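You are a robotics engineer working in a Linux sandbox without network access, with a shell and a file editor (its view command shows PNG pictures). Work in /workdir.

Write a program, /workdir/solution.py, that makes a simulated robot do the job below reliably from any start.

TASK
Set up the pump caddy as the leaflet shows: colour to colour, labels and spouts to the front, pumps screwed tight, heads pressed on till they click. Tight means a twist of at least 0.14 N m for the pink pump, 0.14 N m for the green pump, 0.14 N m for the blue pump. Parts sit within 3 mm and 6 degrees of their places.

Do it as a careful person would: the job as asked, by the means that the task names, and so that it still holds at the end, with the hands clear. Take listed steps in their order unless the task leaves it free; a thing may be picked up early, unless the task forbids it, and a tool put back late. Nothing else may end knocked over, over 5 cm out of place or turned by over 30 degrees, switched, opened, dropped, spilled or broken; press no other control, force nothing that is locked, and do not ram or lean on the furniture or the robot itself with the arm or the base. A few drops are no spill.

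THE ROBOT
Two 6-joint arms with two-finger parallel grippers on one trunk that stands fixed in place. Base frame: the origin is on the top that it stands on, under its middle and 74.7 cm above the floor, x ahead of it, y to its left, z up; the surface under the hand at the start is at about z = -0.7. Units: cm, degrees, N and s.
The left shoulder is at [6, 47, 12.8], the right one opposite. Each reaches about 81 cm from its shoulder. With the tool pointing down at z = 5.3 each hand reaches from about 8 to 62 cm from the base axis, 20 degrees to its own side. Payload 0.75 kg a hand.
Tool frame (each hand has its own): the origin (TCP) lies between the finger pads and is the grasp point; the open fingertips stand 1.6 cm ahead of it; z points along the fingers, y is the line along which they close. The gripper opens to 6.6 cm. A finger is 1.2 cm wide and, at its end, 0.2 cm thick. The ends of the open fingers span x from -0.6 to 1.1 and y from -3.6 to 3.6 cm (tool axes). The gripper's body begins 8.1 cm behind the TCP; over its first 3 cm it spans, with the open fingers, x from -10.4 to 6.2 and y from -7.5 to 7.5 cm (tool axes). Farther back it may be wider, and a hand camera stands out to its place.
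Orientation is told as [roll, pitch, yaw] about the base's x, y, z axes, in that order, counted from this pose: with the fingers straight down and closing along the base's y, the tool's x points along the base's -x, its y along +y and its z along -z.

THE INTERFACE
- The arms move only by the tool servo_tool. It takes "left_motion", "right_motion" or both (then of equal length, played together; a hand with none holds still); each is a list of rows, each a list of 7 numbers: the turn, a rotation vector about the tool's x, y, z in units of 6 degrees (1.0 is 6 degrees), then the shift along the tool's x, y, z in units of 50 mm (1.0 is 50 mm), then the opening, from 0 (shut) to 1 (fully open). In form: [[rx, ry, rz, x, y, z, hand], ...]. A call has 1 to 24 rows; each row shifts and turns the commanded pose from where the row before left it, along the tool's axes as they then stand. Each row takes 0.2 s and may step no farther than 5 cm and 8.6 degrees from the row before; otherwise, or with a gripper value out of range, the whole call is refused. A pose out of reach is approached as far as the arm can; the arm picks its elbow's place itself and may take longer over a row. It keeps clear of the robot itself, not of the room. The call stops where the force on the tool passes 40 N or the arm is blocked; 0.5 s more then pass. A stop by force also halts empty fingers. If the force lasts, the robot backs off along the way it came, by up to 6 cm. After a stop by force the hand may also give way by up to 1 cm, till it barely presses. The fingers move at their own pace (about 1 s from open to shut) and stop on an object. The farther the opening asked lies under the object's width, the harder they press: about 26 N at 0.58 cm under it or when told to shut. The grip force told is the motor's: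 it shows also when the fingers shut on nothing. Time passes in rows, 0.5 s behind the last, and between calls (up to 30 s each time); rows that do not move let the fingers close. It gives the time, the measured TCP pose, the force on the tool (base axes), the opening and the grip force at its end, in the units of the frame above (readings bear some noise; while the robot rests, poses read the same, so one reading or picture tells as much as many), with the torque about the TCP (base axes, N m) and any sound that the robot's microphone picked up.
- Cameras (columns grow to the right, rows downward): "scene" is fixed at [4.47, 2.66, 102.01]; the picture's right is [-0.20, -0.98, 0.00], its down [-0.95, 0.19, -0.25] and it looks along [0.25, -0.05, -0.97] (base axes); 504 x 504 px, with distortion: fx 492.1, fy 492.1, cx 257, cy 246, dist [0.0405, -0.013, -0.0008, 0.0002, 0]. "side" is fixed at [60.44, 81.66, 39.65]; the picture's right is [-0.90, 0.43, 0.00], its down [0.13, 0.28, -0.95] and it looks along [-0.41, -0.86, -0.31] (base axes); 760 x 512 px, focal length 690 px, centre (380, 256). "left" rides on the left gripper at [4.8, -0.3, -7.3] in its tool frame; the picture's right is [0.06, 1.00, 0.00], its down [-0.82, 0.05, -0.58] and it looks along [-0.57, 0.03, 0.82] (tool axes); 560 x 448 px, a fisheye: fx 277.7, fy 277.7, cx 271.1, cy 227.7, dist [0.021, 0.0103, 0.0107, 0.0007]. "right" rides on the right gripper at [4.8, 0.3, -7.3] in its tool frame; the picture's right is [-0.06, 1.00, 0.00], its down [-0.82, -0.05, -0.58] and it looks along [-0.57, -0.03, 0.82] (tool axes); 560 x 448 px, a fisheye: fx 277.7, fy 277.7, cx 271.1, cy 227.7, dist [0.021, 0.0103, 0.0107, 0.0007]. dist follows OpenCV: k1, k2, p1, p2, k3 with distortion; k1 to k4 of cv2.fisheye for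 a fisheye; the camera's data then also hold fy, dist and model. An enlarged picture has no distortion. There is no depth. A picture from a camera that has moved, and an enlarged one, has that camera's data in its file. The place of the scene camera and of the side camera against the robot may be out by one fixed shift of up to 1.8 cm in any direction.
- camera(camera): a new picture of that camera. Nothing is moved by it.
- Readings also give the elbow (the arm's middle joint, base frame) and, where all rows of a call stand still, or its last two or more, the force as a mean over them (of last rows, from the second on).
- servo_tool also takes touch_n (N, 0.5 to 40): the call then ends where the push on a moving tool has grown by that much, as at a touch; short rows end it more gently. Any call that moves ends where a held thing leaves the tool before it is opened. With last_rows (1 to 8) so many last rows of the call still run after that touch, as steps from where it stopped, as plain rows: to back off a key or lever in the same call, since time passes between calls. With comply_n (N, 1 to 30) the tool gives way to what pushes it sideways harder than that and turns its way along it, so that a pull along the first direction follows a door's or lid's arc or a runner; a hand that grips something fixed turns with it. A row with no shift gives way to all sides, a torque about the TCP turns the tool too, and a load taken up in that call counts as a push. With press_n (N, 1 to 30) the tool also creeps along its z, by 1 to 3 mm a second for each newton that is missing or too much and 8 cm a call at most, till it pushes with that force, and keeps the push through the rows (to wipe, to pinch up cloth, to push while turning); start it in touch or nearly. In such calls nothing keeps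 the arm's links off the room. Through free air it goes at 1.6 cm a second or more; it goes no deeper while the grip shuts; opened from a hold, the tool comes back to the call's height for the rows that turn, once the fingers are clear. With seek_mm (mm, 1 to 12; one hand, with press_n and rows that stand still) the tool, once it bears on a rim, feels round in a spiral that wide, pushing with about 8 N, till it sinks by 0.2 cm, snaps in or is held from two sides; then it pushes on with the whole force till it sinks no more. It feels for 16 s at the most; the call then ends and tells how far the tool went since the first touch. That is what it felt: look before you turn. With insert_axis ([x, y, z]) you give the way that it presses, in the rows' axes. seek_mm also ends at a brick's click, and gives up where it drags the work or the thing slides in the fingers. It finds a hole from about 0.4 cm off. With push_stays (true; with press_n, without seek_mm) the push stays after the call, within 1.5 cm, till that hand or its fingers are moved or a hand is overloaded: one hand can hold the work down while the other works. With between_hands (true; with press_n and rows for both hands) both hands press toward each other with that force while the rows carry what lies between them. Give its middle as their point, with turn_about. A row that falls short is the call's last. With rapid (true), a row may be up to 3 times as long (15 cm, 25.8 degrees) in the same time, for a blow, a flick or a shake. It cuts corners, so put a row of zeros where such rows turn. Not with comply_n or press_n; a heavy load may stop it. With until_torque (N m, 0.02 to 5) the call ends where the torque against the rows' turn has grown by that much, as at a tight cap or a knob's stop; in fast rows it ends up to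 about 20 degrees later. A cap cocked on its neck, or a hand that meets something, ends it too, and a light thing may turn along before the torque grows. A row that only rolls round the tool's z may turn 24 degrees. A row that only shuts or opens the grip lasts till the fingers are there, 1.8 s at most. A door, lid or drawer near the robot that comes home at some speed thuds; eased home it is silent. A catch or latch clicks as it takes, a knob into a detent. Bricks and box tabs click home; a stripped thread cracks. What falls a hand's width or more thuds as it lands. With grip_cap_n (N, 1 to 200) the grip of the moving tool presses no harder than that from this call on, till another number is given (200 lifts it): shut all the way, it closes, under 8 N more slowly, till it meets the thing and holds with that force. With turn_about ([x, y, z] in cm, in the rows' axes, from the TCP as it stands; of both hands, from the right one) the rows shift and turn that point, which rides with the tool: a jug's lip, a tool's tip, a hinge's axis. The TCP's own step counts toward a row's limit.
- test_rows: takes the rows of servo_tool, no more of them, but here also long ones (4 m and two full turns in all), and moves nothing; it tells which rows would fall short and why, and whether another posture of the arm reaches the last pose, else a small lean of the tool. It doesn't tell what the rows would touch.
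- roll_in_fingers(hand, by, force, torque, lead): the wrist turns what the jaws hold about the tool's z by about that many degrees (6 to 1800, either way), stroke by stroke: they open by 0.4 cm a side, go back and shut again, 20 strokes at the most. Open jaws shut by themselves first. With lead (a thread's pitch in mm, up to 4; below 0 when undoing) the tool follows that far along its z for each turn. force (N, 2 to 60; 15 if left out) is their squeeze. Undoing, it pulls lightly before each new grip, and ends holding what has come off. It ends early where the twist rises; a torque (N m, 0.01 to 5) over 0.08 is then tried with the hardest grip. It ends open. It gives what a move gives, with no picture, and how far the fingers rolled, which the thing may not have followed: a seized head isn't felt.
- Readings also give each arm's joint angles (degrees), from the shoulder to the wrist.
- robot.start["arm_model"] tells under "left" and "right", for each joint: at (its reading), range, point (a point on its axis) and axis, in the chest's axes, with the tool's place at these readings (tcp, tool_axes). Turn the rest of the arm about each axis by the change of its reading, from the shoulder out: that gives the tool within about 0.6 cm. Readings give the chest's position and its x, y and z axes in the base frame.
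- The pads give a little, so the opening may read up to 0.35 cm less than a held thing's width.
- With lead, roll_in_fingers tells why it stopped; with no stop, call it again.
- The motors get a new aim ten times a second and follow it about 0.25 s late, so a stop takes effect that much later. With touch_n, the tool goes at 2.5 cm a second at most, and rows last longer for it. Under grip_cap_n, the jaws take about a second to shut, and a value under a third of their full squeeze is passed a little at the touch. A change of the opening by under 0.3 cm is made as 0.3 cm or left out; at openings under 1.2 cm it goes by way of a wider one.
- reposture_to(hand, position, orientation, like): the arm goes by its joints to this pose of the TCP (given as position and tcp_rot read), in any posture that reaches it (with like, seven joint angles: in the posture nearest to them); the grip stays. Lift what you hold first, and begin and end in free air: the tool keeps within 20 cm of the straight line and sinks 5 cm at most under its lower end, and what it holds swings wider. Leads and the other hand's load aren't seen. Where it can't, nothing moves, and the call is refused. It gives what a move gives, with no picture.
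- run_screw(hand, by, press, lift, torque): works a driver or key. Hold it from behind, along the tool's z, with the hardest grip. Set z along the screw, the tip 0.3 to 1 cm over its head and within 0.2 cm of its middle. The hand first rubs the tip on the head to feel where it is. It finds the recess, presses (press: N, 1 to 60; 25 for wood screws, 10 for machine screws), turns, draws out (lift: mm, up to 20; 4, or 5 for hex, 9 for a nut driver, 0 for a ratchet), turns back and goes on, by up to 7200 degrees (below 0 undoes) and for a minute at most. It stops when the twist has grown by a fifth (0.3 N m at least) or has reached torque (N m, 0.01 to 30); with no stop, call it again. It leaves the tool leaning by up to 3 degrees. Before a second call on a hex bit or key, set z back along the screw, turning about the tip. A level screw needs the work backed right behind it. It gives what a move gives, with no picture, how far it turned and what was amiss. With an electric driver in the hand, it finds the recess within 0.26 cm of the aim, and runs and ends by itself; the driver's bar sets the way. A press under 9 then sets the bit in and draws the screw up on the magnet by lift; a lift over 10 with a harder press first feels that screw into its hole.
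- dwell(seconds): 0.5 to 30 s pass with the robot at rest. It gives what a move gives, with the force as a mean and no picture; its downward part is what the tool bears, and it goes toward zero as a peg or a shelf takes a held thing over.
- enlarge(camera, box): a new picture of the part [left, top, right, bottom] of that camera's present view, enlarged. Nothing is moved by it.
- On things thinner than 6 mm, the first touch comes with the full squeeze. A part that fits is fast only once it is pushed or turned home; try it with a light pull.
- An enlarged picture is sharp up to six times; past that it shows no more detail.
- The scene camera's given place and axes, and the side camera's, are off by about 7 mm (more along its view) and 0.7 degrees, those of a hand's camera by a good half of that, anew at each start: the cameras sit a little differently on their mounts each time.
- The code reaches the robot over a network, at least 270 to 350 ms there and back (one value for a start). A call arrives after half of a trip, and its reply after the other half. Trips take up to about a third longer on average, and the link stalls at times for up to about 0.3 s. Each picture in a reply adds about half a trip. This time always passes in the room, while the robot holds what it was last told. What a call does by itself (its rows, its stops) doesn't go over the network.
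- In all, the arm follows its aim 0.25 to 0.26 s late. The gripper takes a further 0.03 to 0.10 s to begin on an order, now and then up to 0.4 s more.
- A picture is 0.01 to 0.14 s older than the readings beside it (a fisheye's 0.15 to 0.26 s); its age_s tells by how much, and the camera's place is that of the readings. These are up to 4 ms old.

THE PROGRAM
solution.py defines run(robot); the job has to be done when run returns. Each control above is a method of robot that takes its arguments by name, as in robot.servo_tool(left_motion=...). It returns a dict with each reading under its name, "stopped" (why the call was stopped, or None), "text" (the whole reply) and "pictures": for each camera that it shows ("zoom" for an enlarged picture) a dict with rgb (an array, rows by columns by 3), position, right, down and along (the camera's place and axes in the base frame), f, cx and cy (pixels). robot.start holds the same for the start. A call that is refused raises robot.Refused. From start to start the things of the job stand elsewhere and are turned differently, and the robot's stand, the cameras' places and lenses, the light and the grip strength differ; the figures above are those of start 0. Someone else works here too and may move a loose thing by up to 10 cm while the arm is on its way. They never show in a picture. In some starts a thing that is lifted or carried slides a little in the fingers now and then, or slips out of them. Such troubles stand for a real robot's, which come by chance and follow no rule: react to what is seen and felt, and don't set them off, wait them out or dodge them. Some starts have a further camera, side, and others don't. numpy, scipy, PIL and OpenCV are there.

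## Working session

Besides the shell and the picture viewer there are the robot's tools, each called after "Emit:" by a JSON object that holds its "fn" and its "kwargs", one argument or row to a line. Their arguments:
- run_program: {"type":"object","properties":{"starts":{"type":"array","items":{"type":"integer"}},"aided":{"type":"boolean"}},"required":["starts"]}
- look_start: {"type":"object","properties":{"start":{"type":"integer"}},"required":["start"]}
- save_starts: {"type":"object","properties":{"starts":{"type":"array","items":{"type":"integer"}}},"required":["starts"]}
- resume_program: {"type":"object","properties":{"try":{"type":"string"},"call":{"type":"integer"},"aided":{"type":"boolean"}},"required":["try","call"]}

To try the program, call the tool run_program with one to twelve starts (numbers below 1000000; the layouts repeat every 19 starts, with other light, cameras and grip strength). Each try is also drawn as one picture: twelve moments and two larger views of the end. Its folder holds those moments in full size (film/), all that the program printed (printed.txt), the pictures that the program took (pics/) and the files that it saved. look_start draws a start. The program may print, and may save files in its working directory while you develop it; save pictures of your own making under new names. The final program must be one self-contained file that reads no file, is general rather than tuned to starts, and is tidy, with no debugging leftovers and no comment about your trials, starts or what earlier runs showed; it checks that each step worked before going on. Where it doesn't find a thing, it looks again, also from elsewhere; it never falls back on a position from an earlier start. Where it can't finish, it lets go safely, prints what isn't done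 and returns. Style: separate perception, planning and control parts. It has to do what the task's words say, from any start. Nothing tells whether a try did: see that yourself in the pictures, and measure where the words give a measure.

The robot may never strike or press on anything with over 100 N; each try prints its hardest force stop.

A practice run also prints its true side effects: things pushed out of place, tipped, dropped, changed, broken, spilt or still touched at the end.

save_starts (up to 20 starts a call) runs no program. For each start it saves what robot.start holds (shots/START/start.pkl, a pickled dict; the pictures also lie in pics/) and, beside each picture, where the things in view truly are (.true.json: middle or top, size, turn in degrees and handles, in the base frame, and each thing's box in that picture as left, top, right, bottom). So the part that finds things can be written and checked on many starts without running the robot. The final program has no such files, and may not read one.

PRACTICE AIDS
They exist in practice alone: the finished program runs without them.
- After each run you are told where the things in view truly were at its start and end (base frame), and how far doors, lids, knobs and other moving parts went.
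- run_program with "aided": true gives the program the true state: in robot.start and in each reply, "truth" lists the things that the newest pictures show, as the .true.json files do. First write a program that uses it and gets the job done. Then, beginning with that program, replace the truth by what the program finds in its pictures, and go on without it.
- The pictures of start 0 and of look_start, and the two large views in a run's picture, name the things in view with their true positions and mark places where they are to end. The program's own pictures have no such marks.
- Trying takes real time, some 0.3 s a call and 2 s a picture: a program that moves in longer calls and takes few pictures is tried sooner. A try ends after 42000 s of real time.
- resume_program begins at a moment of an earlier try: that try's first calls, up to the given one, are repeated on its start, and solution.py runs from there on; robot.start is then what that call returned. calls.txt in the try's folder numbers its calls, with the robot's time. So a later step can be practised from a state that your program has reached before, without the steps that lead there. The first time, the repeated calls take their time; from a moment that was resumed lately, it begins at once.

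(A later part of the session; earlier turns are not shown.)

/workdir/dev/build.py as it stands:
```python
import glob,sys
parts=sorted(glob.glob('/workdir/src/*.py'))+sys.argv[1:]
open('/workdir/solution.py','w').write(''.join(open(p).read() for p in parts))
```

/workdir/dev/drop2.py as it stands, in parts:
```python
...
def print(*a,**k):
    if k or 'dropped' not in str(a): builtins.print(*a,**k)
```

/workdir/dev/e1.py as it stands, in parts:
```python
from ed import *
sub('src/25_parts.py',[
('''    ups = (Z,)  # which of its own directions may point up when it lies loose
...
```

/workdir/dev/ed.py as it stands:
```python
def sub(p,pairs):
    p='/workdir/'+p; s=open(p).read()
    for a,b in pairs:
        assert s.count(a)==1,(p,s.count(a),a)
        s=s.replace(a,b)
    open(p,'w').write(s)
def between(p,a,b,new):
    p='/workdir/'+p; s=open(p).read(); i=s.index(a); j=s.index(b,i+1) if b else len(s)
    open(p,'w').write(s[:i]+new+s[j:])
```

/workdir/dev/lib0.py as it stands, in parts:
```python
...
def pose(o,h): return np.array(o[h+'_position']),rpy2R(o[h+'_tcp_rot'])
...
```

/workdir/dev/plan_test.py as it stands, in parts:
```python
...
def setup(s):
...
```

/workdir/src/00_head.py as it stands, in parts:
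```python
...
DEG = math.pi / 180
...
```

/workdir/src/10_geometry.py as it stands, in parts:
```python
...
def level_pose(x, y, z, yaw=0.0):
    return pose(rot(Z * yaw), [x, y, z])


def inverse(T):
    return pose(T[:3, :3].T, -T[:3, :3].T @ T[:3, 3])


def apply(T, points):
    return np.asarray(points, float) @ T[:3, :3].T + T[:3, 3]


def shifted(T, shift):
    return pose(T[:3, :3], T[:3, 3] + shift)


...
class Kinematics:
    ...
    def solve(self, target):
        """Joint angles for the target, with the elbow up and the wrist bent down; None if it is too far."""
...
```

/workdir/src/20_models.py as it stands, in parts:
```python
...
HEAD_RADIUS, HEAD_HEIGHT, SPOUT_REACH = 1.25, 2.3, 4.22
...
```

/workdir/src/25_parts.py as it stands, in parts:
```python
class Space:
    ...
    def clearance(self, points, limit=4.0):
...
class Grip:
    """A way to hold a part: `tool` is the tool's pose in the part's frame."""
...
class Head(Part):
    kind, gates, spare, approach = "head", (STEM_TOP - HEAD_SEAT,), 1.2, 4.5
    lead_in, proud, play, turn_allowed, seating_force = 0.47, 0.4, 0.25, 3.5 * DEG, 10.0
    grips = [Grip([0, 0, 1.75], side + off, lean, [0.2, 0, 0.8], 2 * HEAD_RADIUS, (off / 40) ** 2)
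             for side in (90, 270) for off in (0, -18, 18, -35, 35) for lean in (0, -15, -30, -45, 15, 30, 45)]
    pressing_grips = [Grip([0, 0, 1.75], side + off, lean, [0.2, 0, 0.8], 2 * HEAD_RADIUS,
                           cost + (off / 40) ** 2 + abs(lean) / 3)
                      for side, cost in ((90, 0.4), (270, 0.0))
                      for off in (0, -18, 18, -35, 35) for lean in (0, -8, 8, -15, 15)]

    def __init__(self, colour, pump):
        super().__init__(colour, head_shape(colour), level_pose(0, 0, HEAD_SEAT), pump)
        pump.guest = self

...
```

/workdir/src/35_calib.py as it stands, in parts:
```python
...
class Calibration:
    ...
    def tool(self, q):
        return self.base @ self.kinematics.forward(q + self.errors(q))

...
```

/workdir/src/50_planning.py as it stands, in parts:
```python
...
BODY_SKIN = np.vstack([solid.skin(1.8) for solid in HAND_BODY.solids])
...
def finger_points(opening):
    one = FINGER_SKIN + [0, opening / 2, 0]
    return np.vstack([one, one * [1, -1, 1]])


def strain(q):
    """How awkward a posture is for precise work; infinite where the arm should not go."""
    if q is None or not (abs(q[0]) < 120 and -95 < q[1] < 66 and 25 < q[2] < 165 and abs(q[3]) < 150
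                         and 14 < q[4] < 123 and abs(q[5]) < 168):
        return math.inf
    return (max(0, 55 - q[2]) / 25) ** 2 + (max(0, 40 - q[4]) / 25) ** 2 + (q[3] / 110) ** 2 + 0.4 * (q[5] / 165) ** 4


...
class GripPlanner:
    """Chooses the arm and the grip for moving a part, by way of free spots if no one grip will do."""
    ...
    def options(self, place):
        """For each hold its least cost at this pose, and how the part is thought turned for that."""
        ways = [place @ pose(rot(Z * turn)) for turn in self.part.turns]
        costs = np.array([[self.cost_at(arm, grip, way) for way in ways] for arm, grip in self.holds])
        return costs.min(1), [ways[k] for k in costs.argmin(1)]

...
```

```bash
cd /workdir && grep -h "coloured" runs/0[2-4]*/log.txt | sed 's/.*coloured \([0-9.]*\).*/\1/' | awk '{b=($1<0.02)?"<.02":($1<0.12)?"<.12":($1<0.35)?"<.35":($1<=0.8)?"<.8":"plain"; n[b]++} END{for(k in n) print k,n[k]}'; grep "coloured 0.[0-3]" runs/0[2-3]*/log.txt | grep -v "coloured 0.00" | cut -c6-90; cat src/50_planning.py
```

```text
<.35 17
plain 916
<.02 893
<.12 6
<.8 96
022_start193/log.txt:[1000 1867] pink bottle side 3 coloured 0.13 facing 0.34
022_start193/log.txt:[1003 1867] blue bottle side 3 coloured 0.34 facing 0.33
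022_start193/log.txt:[1091 2057] green bottle side 3 coloured 0.15 facing 0.33
022_start193/log.txt:[1155 2159] green bottle side 3 coloured 0.19 facing 0.33
022_start193/log.txt:[1218 2262] green bottle side 3 coloured 0.15 facing 0.33
022_start193/log.txt:[1274 2352] green bottle side 3 coloured 0.20 facing 0.33
022_start193/log.txt:[1334 2443] green bottle side 3 coloured 0.19 facing 0.33
022_start193/log.txt:[1432 2580] green bottle side 3 coloured 0.17 facing 0.33
022_start193/log.txt:[1464 2616] green bottle side 3 coloured 0.18 facing 0.33
022_start193/log.txt:[1502 2670] green bottle side 3 coloured 0.19 facing 0.33
022_start193/log.txt:[1504 2670] blue bottle side 3 coloured 0.34 facing 0.33
022_start193/log.txt:[1570 2790] green bottle side 3 coloured 0.07 facing 0.34
022_start193/log.txt:[1644 2908] green bottle side 3 coloured 0.20 facing 0.32
023_start207/log.txt:[227 422] blue bottle side 3 coloured 0.31 facing 0.33
024_start215/log.txt:[245 464] pink bottle side 0 coloured 0.01 facing 0.60
027_start407/log.txt:[202 385] blue bottle side 1 coloured 0.14 facing 0.47
027_start412/log.txt:[383 768] green bottle side 2 coloured 0.12 facing 0.42
027_start412/log.txt:[556 1140] pink bottle side 1 coloured 0.37 facing 0.34
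028_start411/log.txt:[277 513] green bottle side 0 coloured 0.22 facing 0.30
028_start413/log.txt:[447 811] green bottle side 1 coloured 0.39 facing 0.34
029_start427/log.txt:[182 369] pink bottle side 3 coloured 0.02 facing 0.52
029_start427/log.txt:[210 425] pink bottle side 0 coloured 0.04 facing 0.59
030_start427/log.txt:[175 357] pink bottle side 3 coloured 0.02 facing 0.51
030_start427/log.txt:[208 418] pink bottle side 0 coloured 0.02 facing 0.59


# ======================================================================================
# Planning
# ======================================================================================

FINGER_SKIN = np.vstack([Solid(FINGER_WEDGE).skin(0.5), Solid(FINGER_KNUCKLE).skin(1.2)])
BODY_SKIN = np.vstack([solid.skin(1.8) for solid in HAND_BODY.solids])
FOREARM_RADIUS = 4.0
SAFE_LEVEL = COLLAR_SEAT + HEAD_SEAT + HEAD_HEIGHT + 2.5
PARKED = np.array([-24.0, -25.0, 105.0, 0.0, 100.0, -24.0])  # each arm beside its own shoulder, out of the view


def is_parked(arm):
    return abs(arm.q - PARKED).max() < 8


def finger_points(opening):
    one = FINGER_SKIN + [0, opening / 2, 0]
    return np.vstack([one, one * [1, -1, 1]])


def strain(q):
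    """How awkward a posture is for precise work; infinite where the arm should not go."""
    if q is None or not (abs(q[0]) < 120 and -95 < q[1] < 66 and 25 < q[2] < 165 and abs(q[3]) < 150
                         and 14 < q[4] < 123 and abs(q[5]) < 168):
        return math.inf
    return (max(0, 55 - q[2]) / 25) ** 2 + (max(0, 40 - q[4]) / 25) ** 2 + (q[3] / 110) ** 2 + 0.4 * (q[5] / 165) ** 4


def arm_clearance(arm, space, q, opening, load=None):
    """How near the hand, its load (points in the tool's frame) and the forearm come to things."""
    tool = arm.tool_at(q)
    points = [finger_points(opening), BODY_SKIN] + ([load] if load is not None else [])
    joints = apply(arm.calibration.base, arm.kinematics.chain(q)[1][[2, 4]])
    return min(space.clearance(apply(tool, np.vstack(points))),
               space.clearance(np.linspace(*joints, 9), 4.0 + FOREARM_RADIUS) - FOREARM_RADIUS)


def stride(arm, start, end):
    """About how far the hand's outer parts move between two postures."""
    poses = [arm.kinematics.forward(q) for q in np.linspace(start, end, 5)]
    twists = np.array([twist_between(a, b) for a, b in zip(poses, poses[1:])])
    return np.linalg.norm(twists[:, :3], axis=1).sum(), np.linalg.norm(twists[:, 3:], axis=1).sum()


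def raised(arm, q, level):
    """The posture with the tool no lower than the level, drawn towards the shoulder if need be."""
    tool = arm.tool_at(q)
    if tool[2, 3] > level - 0.5:
        return q
    inward = unit((arm.shoulder - tool[:3, 3]) * [1, 1, 0])
    for pull in range(0, 21, 2):
        higher = arm.solve(shifted(tool, Z * (level - tool[2, 3]) + inward * pull))
        if strain(higher) < math.inf:
            return higher
    return None


def ways_up(arm, q, level):
    """Ways from a posture up to a level: straight up, or else first a step aside."""
    yield [q, raised(arm, q, level)]
    tool = arm.tool_at(q)
    inward = unit((arm.shoulder - tool[:3, 3]) * [1, 1, 0])
    for distance, turn in itertools.product((7, 13), (0, 45, -45, 80, -80, 110, -110)):
        aside = arm.solve(shifted(tool, rot(Z * turn * DEG) @ inward * distance))
        if strain(aside) < math.inf:
            yield [q, aside, raised(arm, aside, level)]


def ways_across(arm, start, end):
    """Ways between two postures: direct, or else in a bow away from the robot's middle."""
    yield [start, end]
    tool, ahead = arm.tool_at((start + end) / 2), arm.calibration.base[:3, 0]
    for distance in (6, 14, 24):
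        middle = arm.solve(shifted(tool, ahead * distance))
        if strain(middle) < math.inf:
            yield [start, middle, end]


def plan_route(arm, world, goal, margin=2.0):
    """Postures between which the joints can move evenly to the goal without touching anything, or None."""
    space = Space(world.obstacles(arm.held))
    load = apply(arm.hold, arm.held.shape.skin) if arm.held else None

    @functools.lru_cache(maxsize=None)
    def clearance(q):
        return arm_clearance(arm, space, np.array(q), arm.width, load)

    ends = [(arm.tool_at(q)[:3, 3], clearance(tuple(q))) for q in (arm.q, goal)]

    def free(route, margin, tight_spots):
        if any(q is None for q in route):
            return False
        for start, end in zip(route, route[1:]):
            shift, turn = stride(arm, start, end)
            for q in np.linspace(start, end, 2 + int((shift + 12 * turn) / 1.5)):
                here = arm.tool_at(q)[:3, 3]
                needed = min([margin] + [gap for point, gap in tight_spots if np.linalg.norm(here - point) < 12])
                if clearance(tuple(q)) < needed:
                    return False
        return True

    # A load is carried low, so that it cannot fall far. Else the hand goes over the tallest part, wherever that is.
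    far = np.linalg.norm((ends[0][0] - ends[1][0])[:2]) > 9
    levels = np.arange(min(point[2] for point, _ in ends), 42, 1.5 if arm.held else 3.0)
    if far and (not arm.held or any(part.pose is None for part in world.parts)):
        points = finger_points(arm.width) if load is None else load
        high = SAFE_LEVEL - min((points @ arm.tool_at(q)[2, :3]).min() for q in (arm.q, goal))
        levels = np.r_[np.arange(high, 42, 3.0), levels[levels < high][::-1]]
    for needed, slack, count in ((margin, 0.15, 1), (margin, 0.15, None), (0.55 * margin, 0.4, None)):
        tight_spots = [(point, gap - slack) for point, gap in ends]
        for level in levels:
            up, down = (next((way for way in itertools.islice(ways_up(arm, q, level), count)
                              if free(way, needed, tight_spots)), None) for q in (arm.q, goal))
            if not (up and down):
                continue
            for across in itertools.islice(ways_across(arm, up[-1], down[-1]), None if far else 1):
                if free(across, needed, [] if far and arm.held else tight_spots):
                    route = up + across + down[::-1]
                    return [q for last, q in zip(route, route[1:]) if q is not last]
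    return None


Leg = collections.namedtuple("Leg", "arm grip start end cost final")  # an arm takes a part at `start` to `end`


def opening_for(part, grip):
    return min(grip.width + part.spare, FULL_OPENING)


def backed(tool, distance):
    return tool @ pose(position=-Z * distance)


def stand_off(arm, tool, distance):
    """The tool drawn back along its fingers; near the end of the arm's reach also leant towards the shoulder."""
    axis = unit(np.cross(Z, arm.shoulder - tool[:3, 3]))
    for lean in (0, 2, 4, 6, 8):
        leant = nudged(backed(tool, distance), np.r_[0, 0, 0, axis * lean * DEG])
        q = arm.solve(leant)
        if q is not None and q[2] > 36:
            break
    return leant


class GripPlanner:
    """Chooses the arm and the grip for moving a part, by way of free spots if no one grip will do."""

    RELAY_COST, RETRY_COST, SPOTS = 2.5, 0.4, 10

    def __init__(self, arms, world, part):
        self.world, self.part = world, part
        self.space = Space(world.obstacles(part))
        self.holds = list(itertools.product(arms, [grip for grip in part.grips if grip.pinch or self.fits(grip)]))
        self.known_costs = {}

    def fits(self, grip):
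        """Whether the open hand slides over the part to this grip without meeting it."""
        own = Space([self.part.at(np.eye(4))])
        points = np.vstack([finger_points(opening_for(self.part, grip)), BODY_SKIN])
        return all(own.clearance(apply(backed(grip.tool, back), points)) > 0.2 for back in (0, 1.5, 3))

    def cost_at(self, arm, grip, place):
        """What it costs to take or leave the part at this pose; infinite if that cannot be done."""
        tool = place @ grip.tool
        if tool[2, 2] > -0.2:
            return math.inf
        key = (arm.side, *np.round(tool[:3].ravel() + 1e-6, 2))
        if key not in self.known_costs:
            self.known_costs[key] = self.tool_cost(arm, tool, opening_for(self.part, grip), self.part.lift(place))
        return self.known_costs[key]

    def tool_cost(self, arm, tool, opening, lift):
        postures = []
        for T in (tool, backed(tool, self.part.approach), shifted(tool, Z * lift)):
            postures.append(arm.solve(T))
            if strain(postures[-1]) == math.inf or abs(postures[-1] - postures[0]).max() > 45:
                return math.inf
        tips = self.space.clearance(apply(tool, finger_points(opening)), 1.0)
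        body = min(self.space.clearance(apply(tool, BODY_SKIN), 2.0),
                   arm_clearance(arm, self.space, postures[1], opening) + 0.4)
        if tips < 0.1 or body < 0.35:
            return math.inf
        return 0.5 * (strain(postures[0]) + max(map(strain, postures))) + max(0, 0.5 - tips) + max(0, 2 - body)

    def options(self, place):
        """For each hold its least cost at this pose, and how the part is thought turned for that."""
        ways = [place @ pose(rot(Z * turn)) for turn in self.part.turns]
        costs = np.array([[self.cost_at(arm, grip, way) for way in ways] for arm, grip in self.holds])
        return costs.min(1), [ways[k] for k in costs.argmin(1)]

    def spots(self, up):
        """Resting poses on the roomiest parts of the work top, each with what it costs."""
        part, space = self.part, Space(self.world.obstacles(self.part, self.world.top))
        found = []
        for x, y in itertools.product(np.arange(-26, 20, 5), (-16.0, -5.0, 1.0, 7.0, 12.0, 16.0)):
            places = []
            for yaw in np.arange(0, part.FULL_TURN, 30 * DEG) if self.world.surface(x, y) <= 0 else ():
                place = part.resting(up, yaw, x, y, ground_level(x, y))
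                points = apply(place, part.shape.skin)
                from_trunk = np.linalg.norm(points[:, :2] - self.world.base[:2, 3], axis=1).min() - 9
                room = min(space.clearance(points), from_trunk)
                if room > 2.0 and abs(points[:, 1] - BOARD_FRONT).min() > 1.0:
                    way = sum(np.linalg.norm((place - end)[:2, 3]) for end in (part.pose, part.seat))
                    places.append((0.3 * (4 - room) + 0.015 * way, place))
            if places:
                found.append(places)
        return sum(sorted(found, key=lambda places: min(cost for cost, _ in places))[:self.SPOTS], [])

    def has_route(self, leg):
        arm, part = copy.copy(leg.arm), self.part
        arm.q, goal = (arm.solve(shifted(place @ leg.grip.tool, Z * part.lift(place)))
                       for place in (leg.start, leg.end))
        arm.held, arm.hold, arm.width = part, inverse(leg.grip.tool), leg.grip.width
        return plan_route(arm, self.world, goal) is not None

    def plan(self, tried):
        """The next leg of the part's way to its seat. A hold costs the more, the more often it has been tried."""
        part = self.part
        grip_costs = np.array([grip.cost for _, grip in self.holds])
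        takes, starts = self.options(part.pose)
        takes = takes + [self.RETRY_COST * tried.get(hold, 0) for hold in self.holds]
        leaves, ends = self.options(part.seat)
        leaves = leaves + grip_costs
        goals = [(leaves if part.ready_to_seat else leaves + math.inf, ends)]
        for up in part.rests():
            if (takes + goals[0][0]).min() < takes.min() + leaves.min() + self.RELAY_COST:
                break
            known = np.min([leaves] + [costs for costs, _ in goals], axis=0)
            spots = [(extra, *self.options(place)) for extra, place in self.spots(up)]
            for _ in range(2):
                onward = [self.RELAY_COST + extra + (costs + known).min() for extra, costs, _ in spots]
                arrivals = [costs + 0.3 * grip_costs + more for (_, costs, _), more in zip(spots, onward)]
                known = np.min([known] + arrivals, axis=0)
            goals += [(costs, ways) for costs, (_, _, ways) in zip(arrivals, spots)]
            if min((takes + costs).min() for costs, _ in goals) < 12:
                break
        legs = [Leg(*self.holds[k], starts[k], ways[k], takes[k] + costs[k], ways is ends)
                for costs, ways in goals for k in np.flatnonzero(takes + costs < math.inf)]
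        blocked = collections.Counter()
        for leg in sorted(legs, key=lambda leg: leg.cost):
            trip = (leg.arm, *np.round(apply(leg.end, part.middle)[:2]))
            if blocked[trip] < 3 and self.has_route(leg):
                return leg
            blocked[trip] += 1
        raise Trouble(f"no arm can bring the {part.name} to its place")


def plan_on_seat(arms, world, part, grips, rolled=None):
    """The arm and the grip for working on a part in its seat; if `rolled` is given, with the wrist turned so far."""
    space, options = Space(world.obstacles(part, part.host)), []
    for arm, grip in itertools.product(arms, grips):
        tool = part.pose @ grip.tool
        postures = [arm.solve(tool), arm.solve(stand_off(arm, tool, part.approach))]
        cost = sum(map(strain, postures)) / 2 + grip.cost + 0.3 * is_parked(arm)
        if cost < math.inf:
            room = min(arm_clearance(arm, space, q, opening_for(part, grip)) for q in postures)
            cost += 0 if rolled is None else abs(postures[0] @ arm.kinematics.roll - rolled) / 30
            options += [(cost + max(0, 1 - room), arm, grip)] if room > 0.1 else []
    if not options:
        raise Trouble(f"no arm gets at the {part.name} in its place")
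    return min(options, key=lambda option: option[0])[1:]


def far_seats_first(parts):
    """An order in which the hand need not reach over the parts that it has already put in."""
    source = np.mean([part.last_seen for part in parts], axis=0)
    return sorted(parts, key=lambda part: -np.linalg.norm(part.seat[:3, 3] - source))


def aimed_view(arm, target, azimuth, slope, distance):
    """The tool's pose from which the hand camera looks at a point from that bearing and slope (0: from above)."""
    outward = np.array([math.cos(azimuth), math.sin(azimuth), 0])
    eye = target + distance * (outward * math.sin(slope) + Z * math.cos(slope))
    lean = slope - 25 * DEG
    along = -Z * math.cos(lean) - outward * math.sin(lean)
    closing = np.cross(outward, Z)
    R = np.c_[np.cross(closing, along), closing, along]
    return pose(R, eye - R @ arm.calibration.mount[:3, 3])


View = collections.namedtuple("View", "cost arm posture eye")


def plan_views(arms, world, target, slopes, distance, margin=2.5):
    """The views that the hand cameras can get of a point, from these slopes in degrees."""
    space, views = Space(world.obstacles()), []
    for arm, azimuth, slope in itertools.product(arms, np.arange(0, 360, 20) * DEG, slopes):
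        tool = aimed_view(arm, target, azimuth, slope * DEG, distance)
        q = arm.solve(tool)
        if strain(q) < math.inf and arm_clearance(arm, space, q, FULL_OPENING) > margin:
            views.append(View(strain(q) + 0.6 * is_parked(arm), arm, q, apply(tool, arm.calibration.mount[:3, 3])))
    return views


def best_view(views, gain, taken):
    """The view that gains most, away from those already taken; None if there is none worth taking."""
    gains = [(gain(view.eye), view)
             for view in views if all(np.linalg.norm(view.eye - other.eye) > 7 for other in taken)]
    worth = [(gained - 0.3 * view.cost, view) for gained, view in gains if gained > 0.5]
    return max(worth, key=lambda option: option[0])[1] if worth else None
```

```bash
cd /workdir/dev && cat t63.py t65.py plan_test.py
```

```text
from plan_test import *
s=int(sys.argv[1]); x,y,yaw=map(float,sys.argv[2:5])
W,arms=setup(s)
for q in W.parts: q.pose=q.seat; q.seated=True
p=W.heads[0]; p.seated=False; R0=W.rack.pose.copy()
for dx,dy,dyaw in ((0,0,0),(0.3,0,0),(0.6,0,0),(0,-0.3,0),(0,-0.6,0),(0,0,-6),(0,0,6),(0,0,12),(0,0,-12)):
    p.pose=level_pose(x+dx,y+dy,0,(yaw+dyaw)*DEG); G=GripPlanner(arms,W,p); t0=time.time()
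    takes,_=G.options(p.pose); ok=np.flatnonzero(takes<math.inf)
    n=[0]; h=G.has_route
    def hr(leg): n[0]+=1; return h(leg)
    G.has_route=hr
    try: leg=G.plan({}); r='%s %d %.1f %s'%(leg.arm.side,leg.grip.lean,leg.cost,leg.end[:2,3])
    except Trouble: r='FAIL'
    print(dx,dy,dyaw,'takes',[(G.holds[k][0].side[0],G.holds[k][1].lean) for k in ok],'routes tried',n[0],r,'%.0fs'%(time.time()-t0),flush=True)
# heads standing by or under the rack: does the planner find a way?
from plan_test import *
seed,N=int(sys.argv[1]),int(sys.argv[2]); rng=np.random.default_rng(seed); fails=0
def chain(arms,W,p):
    txt=''
    for k in range(5):
        try: leg=GripPlanner(arms,W,p).plan({})
        except Trouble as t: return txt+'FAIL'
        txt+='%s%d w%.1f/%.1f%s'%(leg.arm.side[0].upper(),leg.grip.lean,leg.grip.width,leg.cost,'' if leg.final else '>(%d,%d)'%tuple(leg.end[:2,3])); p.pose=leg.end
        if leg.final: return txt
    return txt+'FAIL'
for n in range(N):
    s=rng.integers(19); W,arms=setup(s)
    p=W.heads[rng.integers(3)]; P0=p.pose.copy()
    for q in W.parts:
        if q is not p: q.pose=q.seat; q.seated=True
    sp=Space(W.obstacles(p,W.top))
    while 1:
        d,a,t=rng.uniform(3,10),rng.uniform(0,6.3),rng.uniform(-30,30)*DEG
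        P=shifted(P0,d*np.array([math.cos(a),math.sin(a),0])); P[:3,:3]=rot(Z*t)@P[:3,:3]
        P[2,3]=ground_level(*P[:2,3])
        if P[0,3]>20.5 and sp.clearance(apply(P,p.shape.skin))>0.8: break
    if len(sys.argv)>3 and str(n) not in sys.argv[3].split(','): continue
    p.pose=P; t0=time.time(); takes=(GripPlanner(arms,W,p).options(P)[0]<math.inf).sum()
    txt='%d L%d %s (%.1f,%.1f) yaw %.0f takes %d: '%(n,s,p.colour,*P[:2,3],yaw_of(P)/DEG,takes)+(chain(arms,W,p) if takes else 'FAIL')
    fails+='FAIL' in txt
    print(txt,'%.0fs'%(time.time()-t0),flush=True)
print('fails',fails,'of',N)
from dv import *
NAMES={'pink bottle':'pink shampoo bottle','green bottle':'green conditioner bottle','blue bottle':'blue body wash bottle','trough':'drip trough'}
def tname(n): return NAMES.get(n) or (n if n.endswith('pump') else n.replace('head','pump head'))
class FakeRobot:
    def __init__(s,start): s.start=start
def setup(s):
    start=pickle.load(open(f'../shots/{s}/start.pkl','rb')); T={}
    for f in glob.glob(f'../shots/{s}/pics/*.true.json'):
        for t in json.load(open(f))['things']: T[t['name']]=t
    P=[T[c+' pump'] for c in COLOURS]; m=np.mean([t['centre'] for t in P],0); C=level_pose(*m[:2],m[2]-6.22,P[0]['yaw']*DEG)@level_pose(-25.5,-4.06,0); W=World(COLOURS,inverse(C))
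    for p in W.parts:
        t=T.get(tname(p.name))
        if t is None: print('missing',p.name); continue
        R=rot(Z*t['yaw']*DEG)
        if t['tilt']>45: R=R@rot(X*math.pi/2)
        v=p.shape.vertices; p.pose=W.base@pose(R,t['centre']-R@((v.min(0)+v.max(0))/2))
    W.add_rack(); arms=[Arm(FakeRobot(start),side) for side in SIDES]
    for a in arms: a.calibration=Calibration(a.kinematics,W.base,a.told_mount); a.q=PARKED.copy()
    return W,arms
if __name__=='__main__':
  for s in map(int,sys.argv[1:]):
    W,arms=setup(s); out=[]; t0=time.time()
    for p in W.parts:
        if p.pose is None: p.pose=p.seat; p.seated=True; continue
        txt=p.name[0]+p.kind[0]+':'
        for k in range(4):
            p.label_known=p.upright
            try: leg=GripPlanner(arms,W,p).plan({})
            except Trouble as t: txt+='FAIL'; break
            txt+='%s%d/%.1f%s'%(leg.arm.side[0].upper(),leg.grip.lean,leg.cost,'' if leg.final else '>(%d,%d)'%tuple(leg.end[:2,3])); p.pose=leg.end
            if leg.final: break
        p.pose=p.seat; p.seated=True; out.append(txt)
    print(s,' '.join(out),'%.0fs'%(time.time()-t0),flush=True)
```

```bash
cd /workdir/dev && cat > t79.py <<'EOF'
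from plan_test import *
s=int(sys.argv[1]); x,y,yaw=map(float,sys.argv[2:5])
W,arms=setup(s)
for q in W.parts: q.pose=q.seat; q.seated=True
p=W.heads[0]; p.seated=False
p.pose=level_pose(x,y,0,yaw*DEG); G=GripPlanner(arms,W,p); print('rack',W.rack.pose[:3,3],'shoulder',arms[1].shoulder)
takes,_=G.options(p.pose)
for k in np.flatnonzero(takes<math.inf):
    arm,g=G.holds[k]; tool=p.pose@g.tool; load=apply(inverse(g.tool),p.shape.skin)
    print(arm.side,g.lean,'%.1f'%takes[k],'z',tool[:3,2],'y',tool[:3,1])
    for name,way in (('up',Z),('back',-tool[:3,2])):
        out=[]
        for d in np.arange(0,14,1.5):
            T=shifted(tool,2*Z+way*d); q=arm.solve(T)
            out.append('%.1f/%.1f/%.1f%s'%(G.space.clearance(apply(T,finger_points(g.width))),G.space.clearance(apply(T,BODY_SKIN)),G.space.clearance(apply(T,load)),'' if strain(q)<math.inf else '!'))
        print('  ',name,*out)
EOF
python3 t79.py 4 22.2 -1.9 85
```

```text
rack [ 25.50   4.06   0.00] shoulder [ 45.99 -27.45  12.03]
left -45 2.1 z [ 0.61  0.35 -0.71] y [-0.50  0.87  0.00]
   up 0.5/1.1/2.0 0.3/2.0/1.8 0.1/1.8/0.3 -0.2/1.8/-0.3 0.4/2.6/0.5! 1.8/3.6/1.1! 3.3/4.0/2.6! 4.0/4.0/4.0! 4.0/4.0/4.0! 4.0/4.0/4.0!
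   back 0.5/1.1/2.0 1.1/1.2/1.7 1.7/0.8/1.6 2.6/0.8/0.8 3.2/0.7/0.9 2.8/0.4/1.8 2.8/0.8/2.7 2.8/2.1/3.7 3.1/3.6/4.0 3.7/4.0/4.0
right -30 0.5 z [ 0.50 -0.04 -0.87] y [ 0.09  1.00  0.00]
   up 1.0/2.2/2.0 0.8/2.9/1.8 0.6/3.5/0.3 0.4/3.8/-0.3 0.8/4.0/0.5 1.8/4.0/1.1 3.3/4.0/2.6 4.0/4.0/4.0 4.0/4.0/4.0 4.0/4.0/4.0
   back 1.0/2.2/2.0 1.5/2.2/2.0 1.9/2.2/1.1 2.7/1.8/0.1 3.4/1.4/0.3 4.0/1.3/1.4 4.0/1.4/2.7 4.0/2.0/4.0 4.0/3.2/4.0 4.0/4.0/4.0
right -30 0.4 z [ 0.49  0.11 -0.87] y [-0.22  0.97  0.00]
   up 0.6/3.5/2.0 0.5/3.9/1.8 0.4/4.0/0.3 0.3/4.0/-0.3 0.8/4.0/0.5 1.8/4.0/1.1 3.3/4.0/2.6 4.0/4.0/4.0 4.0/4.0/4.0 4.0/4.0/4.0
   back 0.6/3.5/2.0 1.2/3.2/2.0 1.8/2.4/1.1 2.5/2.6/0.1 3.2/2.3/0.3 3.9/2.5/1.4 4.0/2.3/2.7 4.0/3.1/4.0 4.0/4.0/4.0 4.0/4.0/4.0
right -45 1.7 z [ 0.61  0.35 -0.71] y [-0.50  0.87  0.00]
   up 0.5/1.1/2.0 0.3/2.0/1.8 0.1/1.8/0.3 -0.2/1.8/-0.3 0.4/2.6/0.5 1.8/3.6/1.1 3.3/4.0/2.6 4.0/4.0/4.0 4.0/4.0/4.0 4.0/4.0/4.0
   back 0.5/1.1/2.0 1.1/1.2/1.7 1.7/0.8/1.6 2.6/0.8/0.8 3.2/0.7/0.9 2.8/0.4/1.8 2.8/0.8/2.7 2.8/2.1/3.7 3.1/3.6/4.0 3.7/4.0/4.0
```

```bash
cd /workdir/dev && python3 - <<'EOF'
from ed import *
sub('src/50_planning.py',[('''    for distance, turn in itertools.product((7, 13), (0, 45, -45, 80, -80, 110, -110)):
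        aside''','''    long_steps = itertools.product((7, 13), (0, 45, -45, 80, -80, 110, -110))
    for distance, turn in [*long_steps, *itertools.product((4.5,), range(0, 360, 30))]:
        aside''')])
EOF
timeout 550 python3 t63.py 4 22.2 -1.9 85; sed -n 1,251p ../src/60_control.py | grep -n "grips_load" -A8 | head -30
```

```text
0 0 0 takes [('l', -45), ('r', -30), ('r', -30), ('r', -45)] routes tried 2 left -45 4.7 [-7.20  2.65] 27s
0.3 0 0 takes [('r', 30), ('r', -30), ('r', -30)] routes tried 1 right -30 4.4 [  0.48  16.00] 22s
0.6 0 0 takes [('r', 30), ('r', -30)] routes tried 1 right -30 4.5 [  0.48  16.00] 20s
0 -0.3 0 takes [('l', 45), ('l', -45), ('r', 45), ('r', -30), ('r', -30), ('r', -45)] routes tried 3 left -45 4.4 [-7.20  2.65] 33s
0 -0.6 0 takes [('r', -30), ('r', -30)] routes tried 2 right -30 4.3 [ 10.29 -15.26] 25s
0 0 -6 takes [('r', 30), ('r', -30), ('r', -30)] routes tried 21 right -30 11.2 [18.26 -0.29] 95s
0 0 6 takes [('r', -30), ('r', -30), ('r', -30)] routes tried 3 right -30 5.5 [  5.48  16.00] 32s
0 0 12 takes [('r', 30), ('r', -30), ('r', -30)] routes tried 3 right -30 5.3 [  0.48  16.00] 31s
0 0 -12 takes [('r', -30), ('r', -30), ('r', -30)] routes tried 10 right -30 6.9 [  5.48  12.00] 55s
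93:    def grips_load(self):
94-        return abs(self.width + 0.15 - self.grip.width) < 0.5 and not self.emptied
95-
96-    @property
97-    def shoulder(self):
98-        return apply(self.calibration.base, self.kinematics.shoulder)
99-
100-    @property
101-    def rolled(self):
```

```bash
cd /workdir/dev && python3 - <<'EOF'
from ed import *
sub('src/25_parts.py',[('''             for side in (90, 270) for off in (0, -18, 18, -35, 35) for lean in (0, -15, -30, -45, 15, 30, 45)]
    pressing''','''             for side in (90, 270) for off in (0, -18, 18, -35, 35) for lean in (0, -15, -30, -45, -55, 15, 30, 45)]
    grips += [Grip([0, (HEAD_RADIUS - SPOUT_REACH) / 2, 1.75], end, lean, [0.2, 0, 0.8], HEAD_RADIUS + SPOUT_REACH, 9.0)
              for end in (0, 180) for lean in (-15, -30, -45, -55, 15, 30, 45)]  # end to end, for tight corners
    pressing''')])
EOF
(timeout 570 python3 t65.py 1 24 0,1,2,3,4,5,6,7,8,9,10,11 > /tmp/a.txt &  timeout 570 python3 t65.py 1 24 12,13,14,15,16,17,18,19,20,21,22,23 > /tmp/b.txt; wait); cat /tmp/a.txt /tmp/b.txt
```

```text
0 L8 green (23.4,4.7) yaw 27 takes 1: R45 w2.5/6.8>(12,16)R0 w2.5/0.0 26s
1 L4 pink (20.7,-3.3) yaw 94 takes 18: R-15 w2.5/3.4>(5,-16)L0 w2.5/0.0 28s
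2 L12 green (21.7,1.6) yaw -6 takes 2: R45 w2.5/5.0 24s
3 L17 pink (23.8,3.5) yaw 28 takes 0: FAIL 0s
4 L1 blue (20.6,19.1) yaw -25 takes 51: R15 w2.5/0.3 1s
5 L4 blue (24.0,4.8) yaw -2 takes 0: FAIL 0s
6 L11 pink (21.2,-4.3) yaw -64 takes 17: R15 w2.5/1.4 1s
7 L17 pink (22.5,0.3) yaw -5 takes 1: R-30 w5.5/8.5>(4,14)L-15 w2.5/1.7 26s
8 L10 green (24.1,-8.6) yaw 10 takes 22: R-15 w2.5/0.3 1s
9 L5 pink (23.8,0.5) yaw 11 takes 0: FAIL 0s
10 L6 green (21.4,-3.7) yaw -6 takes 4: L-30 w5.5/6.3>(15,-16)L0 w2.5/0.0 29s
11 L13 pink (23.8,10.4) yaw 14 takes 0: FAIL 0s
fails 4 of 24
12 L13 pink (23.1,3.3) yaw 8 takes 0: FAIL 0s
13 L15 blue (21.3,8.6) yaw -29 takes 2: R-30 w2.5/3.0 1s
14 L14 pink (21.0,3.3) yaw 2 takes 1: R-15 w5.5/7.3>(2,16)R-30 w2.5/1.2 25s
15 L10 blue (21.5,9.9) yaw -21 takes 2: R30 w5.5/7.0>(9,17)R0 w2.5/0.0 19s
16 L12 green (21.3,-1.9) yaw -20 takes 3: R30 w2.5/3.2 1s
17 L14 pink (25.9,0.8) yaw -29 takes 0: FAIL 0s
18 L1 pink (22.1,7.1) yaw 6 takes 1: R-30 w5.5/7.6>(4,14)R-15 w2.5/0.4 29s
19 L0 pink (22.3,-0.1) yaw -11 takes 0: FAIL 0s
20 L12 pink (27.4,4.9) yaw -148 takes 2: R45 w2.5/7.7>(12,16)R-15 w2.5/0.4 27s
21 L9 blue (24.9,7.0) yaw 10 takes 1: R-55 w5.5/9.6>(3,13)R0 w2.5/0.0 23s
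22 L9 blue (21.6,11.8) yaw -26 takes 4: R30 w5.5/6.3>(14,17)R0 w2.5/0.0 22s
23 L4 blue (24.6,8.7) yaw -9 takes 0: FAIL 0s
fails 4 of 24
```

```bash
cd /workdir && cat > dev/endgrip.py <<'EOF'

_init=GripPlanner.__init__; _FORCED=[]
def _init2(self,arms,world,part):
    _init(self,arms,world,part)
    if part.name=='blue head' and not _FORCED:
        _FORCED.append(1); self.only=True
GripPlanner.__init__=_init2
_options=GripPlanner.options
def _options2(self,place):
    costs,ways=_options(self,place)
    if getattr(self,'only',False) and place is self.part.pose:
        forced=np.where([g.width>5 and abs(g.lean)>=30 for _,g in self.holds],costs,math.inf)
        if forced.min()<math.inf: costs=forced
    return costs,ways
GripPlanner.options=_options2
EOF
python3 dev/final.py /tmp/tidy.py && python3 dev/build.py dev/rec.py dev/endgrip.py; cd dev; (timeout 500 python3 plan_test.py 0 4 8 12 > /tmp/a.txt & timeout 500 python3 plan_test.py 1 5 14 17 > /tmp/b.txt; wait); cat /tmp/a.txt /tmp/b.txt; df -h /workdir | tail -1
```

```text
lines 2741 leftovers []
long []
unused ['_']
 unused in turn_told_by {'points'}
 unused in steady {'place'}
 unused in shows_to {'others', 'eye'}
 unused in look_round {'eye'}
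0 tt:R0/0.1 pb:L0/0.0 gb:L-15/0.2 bb:L-75/8.7>(-21,-5)L-30/2.0 pp:R-15/0.8 gp:R-15/0.3 bp:R0/0.1 ph:R0/5.3>(7,16)R-15/0.9 gh:R0/0.9 bh:R0/0.5 38s
4 tt:L-15/0.6 pb:L0/0.0 gb:L-15/0.3 bb:L15/1.0 pp:R-30/1.1 gp:R-15/0.4 bp:R0/0.2 ph:R0/5.3>(15,16)R-30/1.4 gh:R-15/1.3 bh:R0/0.5 32s
8 tt:R0/0.1 pb:L0/0.1 gb:L15/0.6 bb:L-30/2.3 pp:R-15/0.3 gp:R0/0.1 bp:R0/0.1 ph:R0/1.6 gh:R0/0.9 bh:R0/0.3 13s
12 tt:R0/0.1 pb:L-15/0.2 gb:L-15/0.5 bb:L-30/2.4 pp:R-15/0.3 gp:R0/0.1 bp:R0/0.1 ph:R-15/1.3 gh:R0/0.9 bh:R0/0.4 12s
1 tt:L0/0.2 pb:R0/0.1 gb:L-15/0.2 bb:L-45/5.3>(-21,1)R-30/0.9 pp:R-15/0.3 gp:R0/0.1 bp:R0/0.1 ph:R0/1.8 gh:R0/0.9 bh:R0/0.4 15s
5 tt:L0/0.1 pb:L0/0.0 gb:L0/0.0 bb:L60/6.7>(-21,-5)L-15/0.2 pp:R-45/2.2 gp:R-30/0.9 bp:R-15/0.3 ph:R-15/5.8>(5,16)L-30/0.9 gh:R-30/2.1 bh:R0/0.5 36s
14 tt:R0/0.1 pb:L45/4.4>(-16,-16)L0/0.0 gb:L0/0.4 bb:L-15/0.5 pp:R-30/1.0 gp:R-15/0.3 bp:R0/0.1 ph:R-15/5.4>(0,16)L-15/0.7 gh:R0/1.4 bh:R0/0.4 42s
17 tt:R-15/0.6 pb:L0/0.0 gb:L0/0.0 bb:L-60/4.9>(-21,-5)L-15/0.3 pp:R-30/1.3 gp:R-15/0.6 bp:R-15/0.3 ph:R-15/5.8>(5,16)L-30/0.9 gh:R-15/1.5 bh:R0/0.4 37s
/dev/vda        252G   14G   68G  17% /
```

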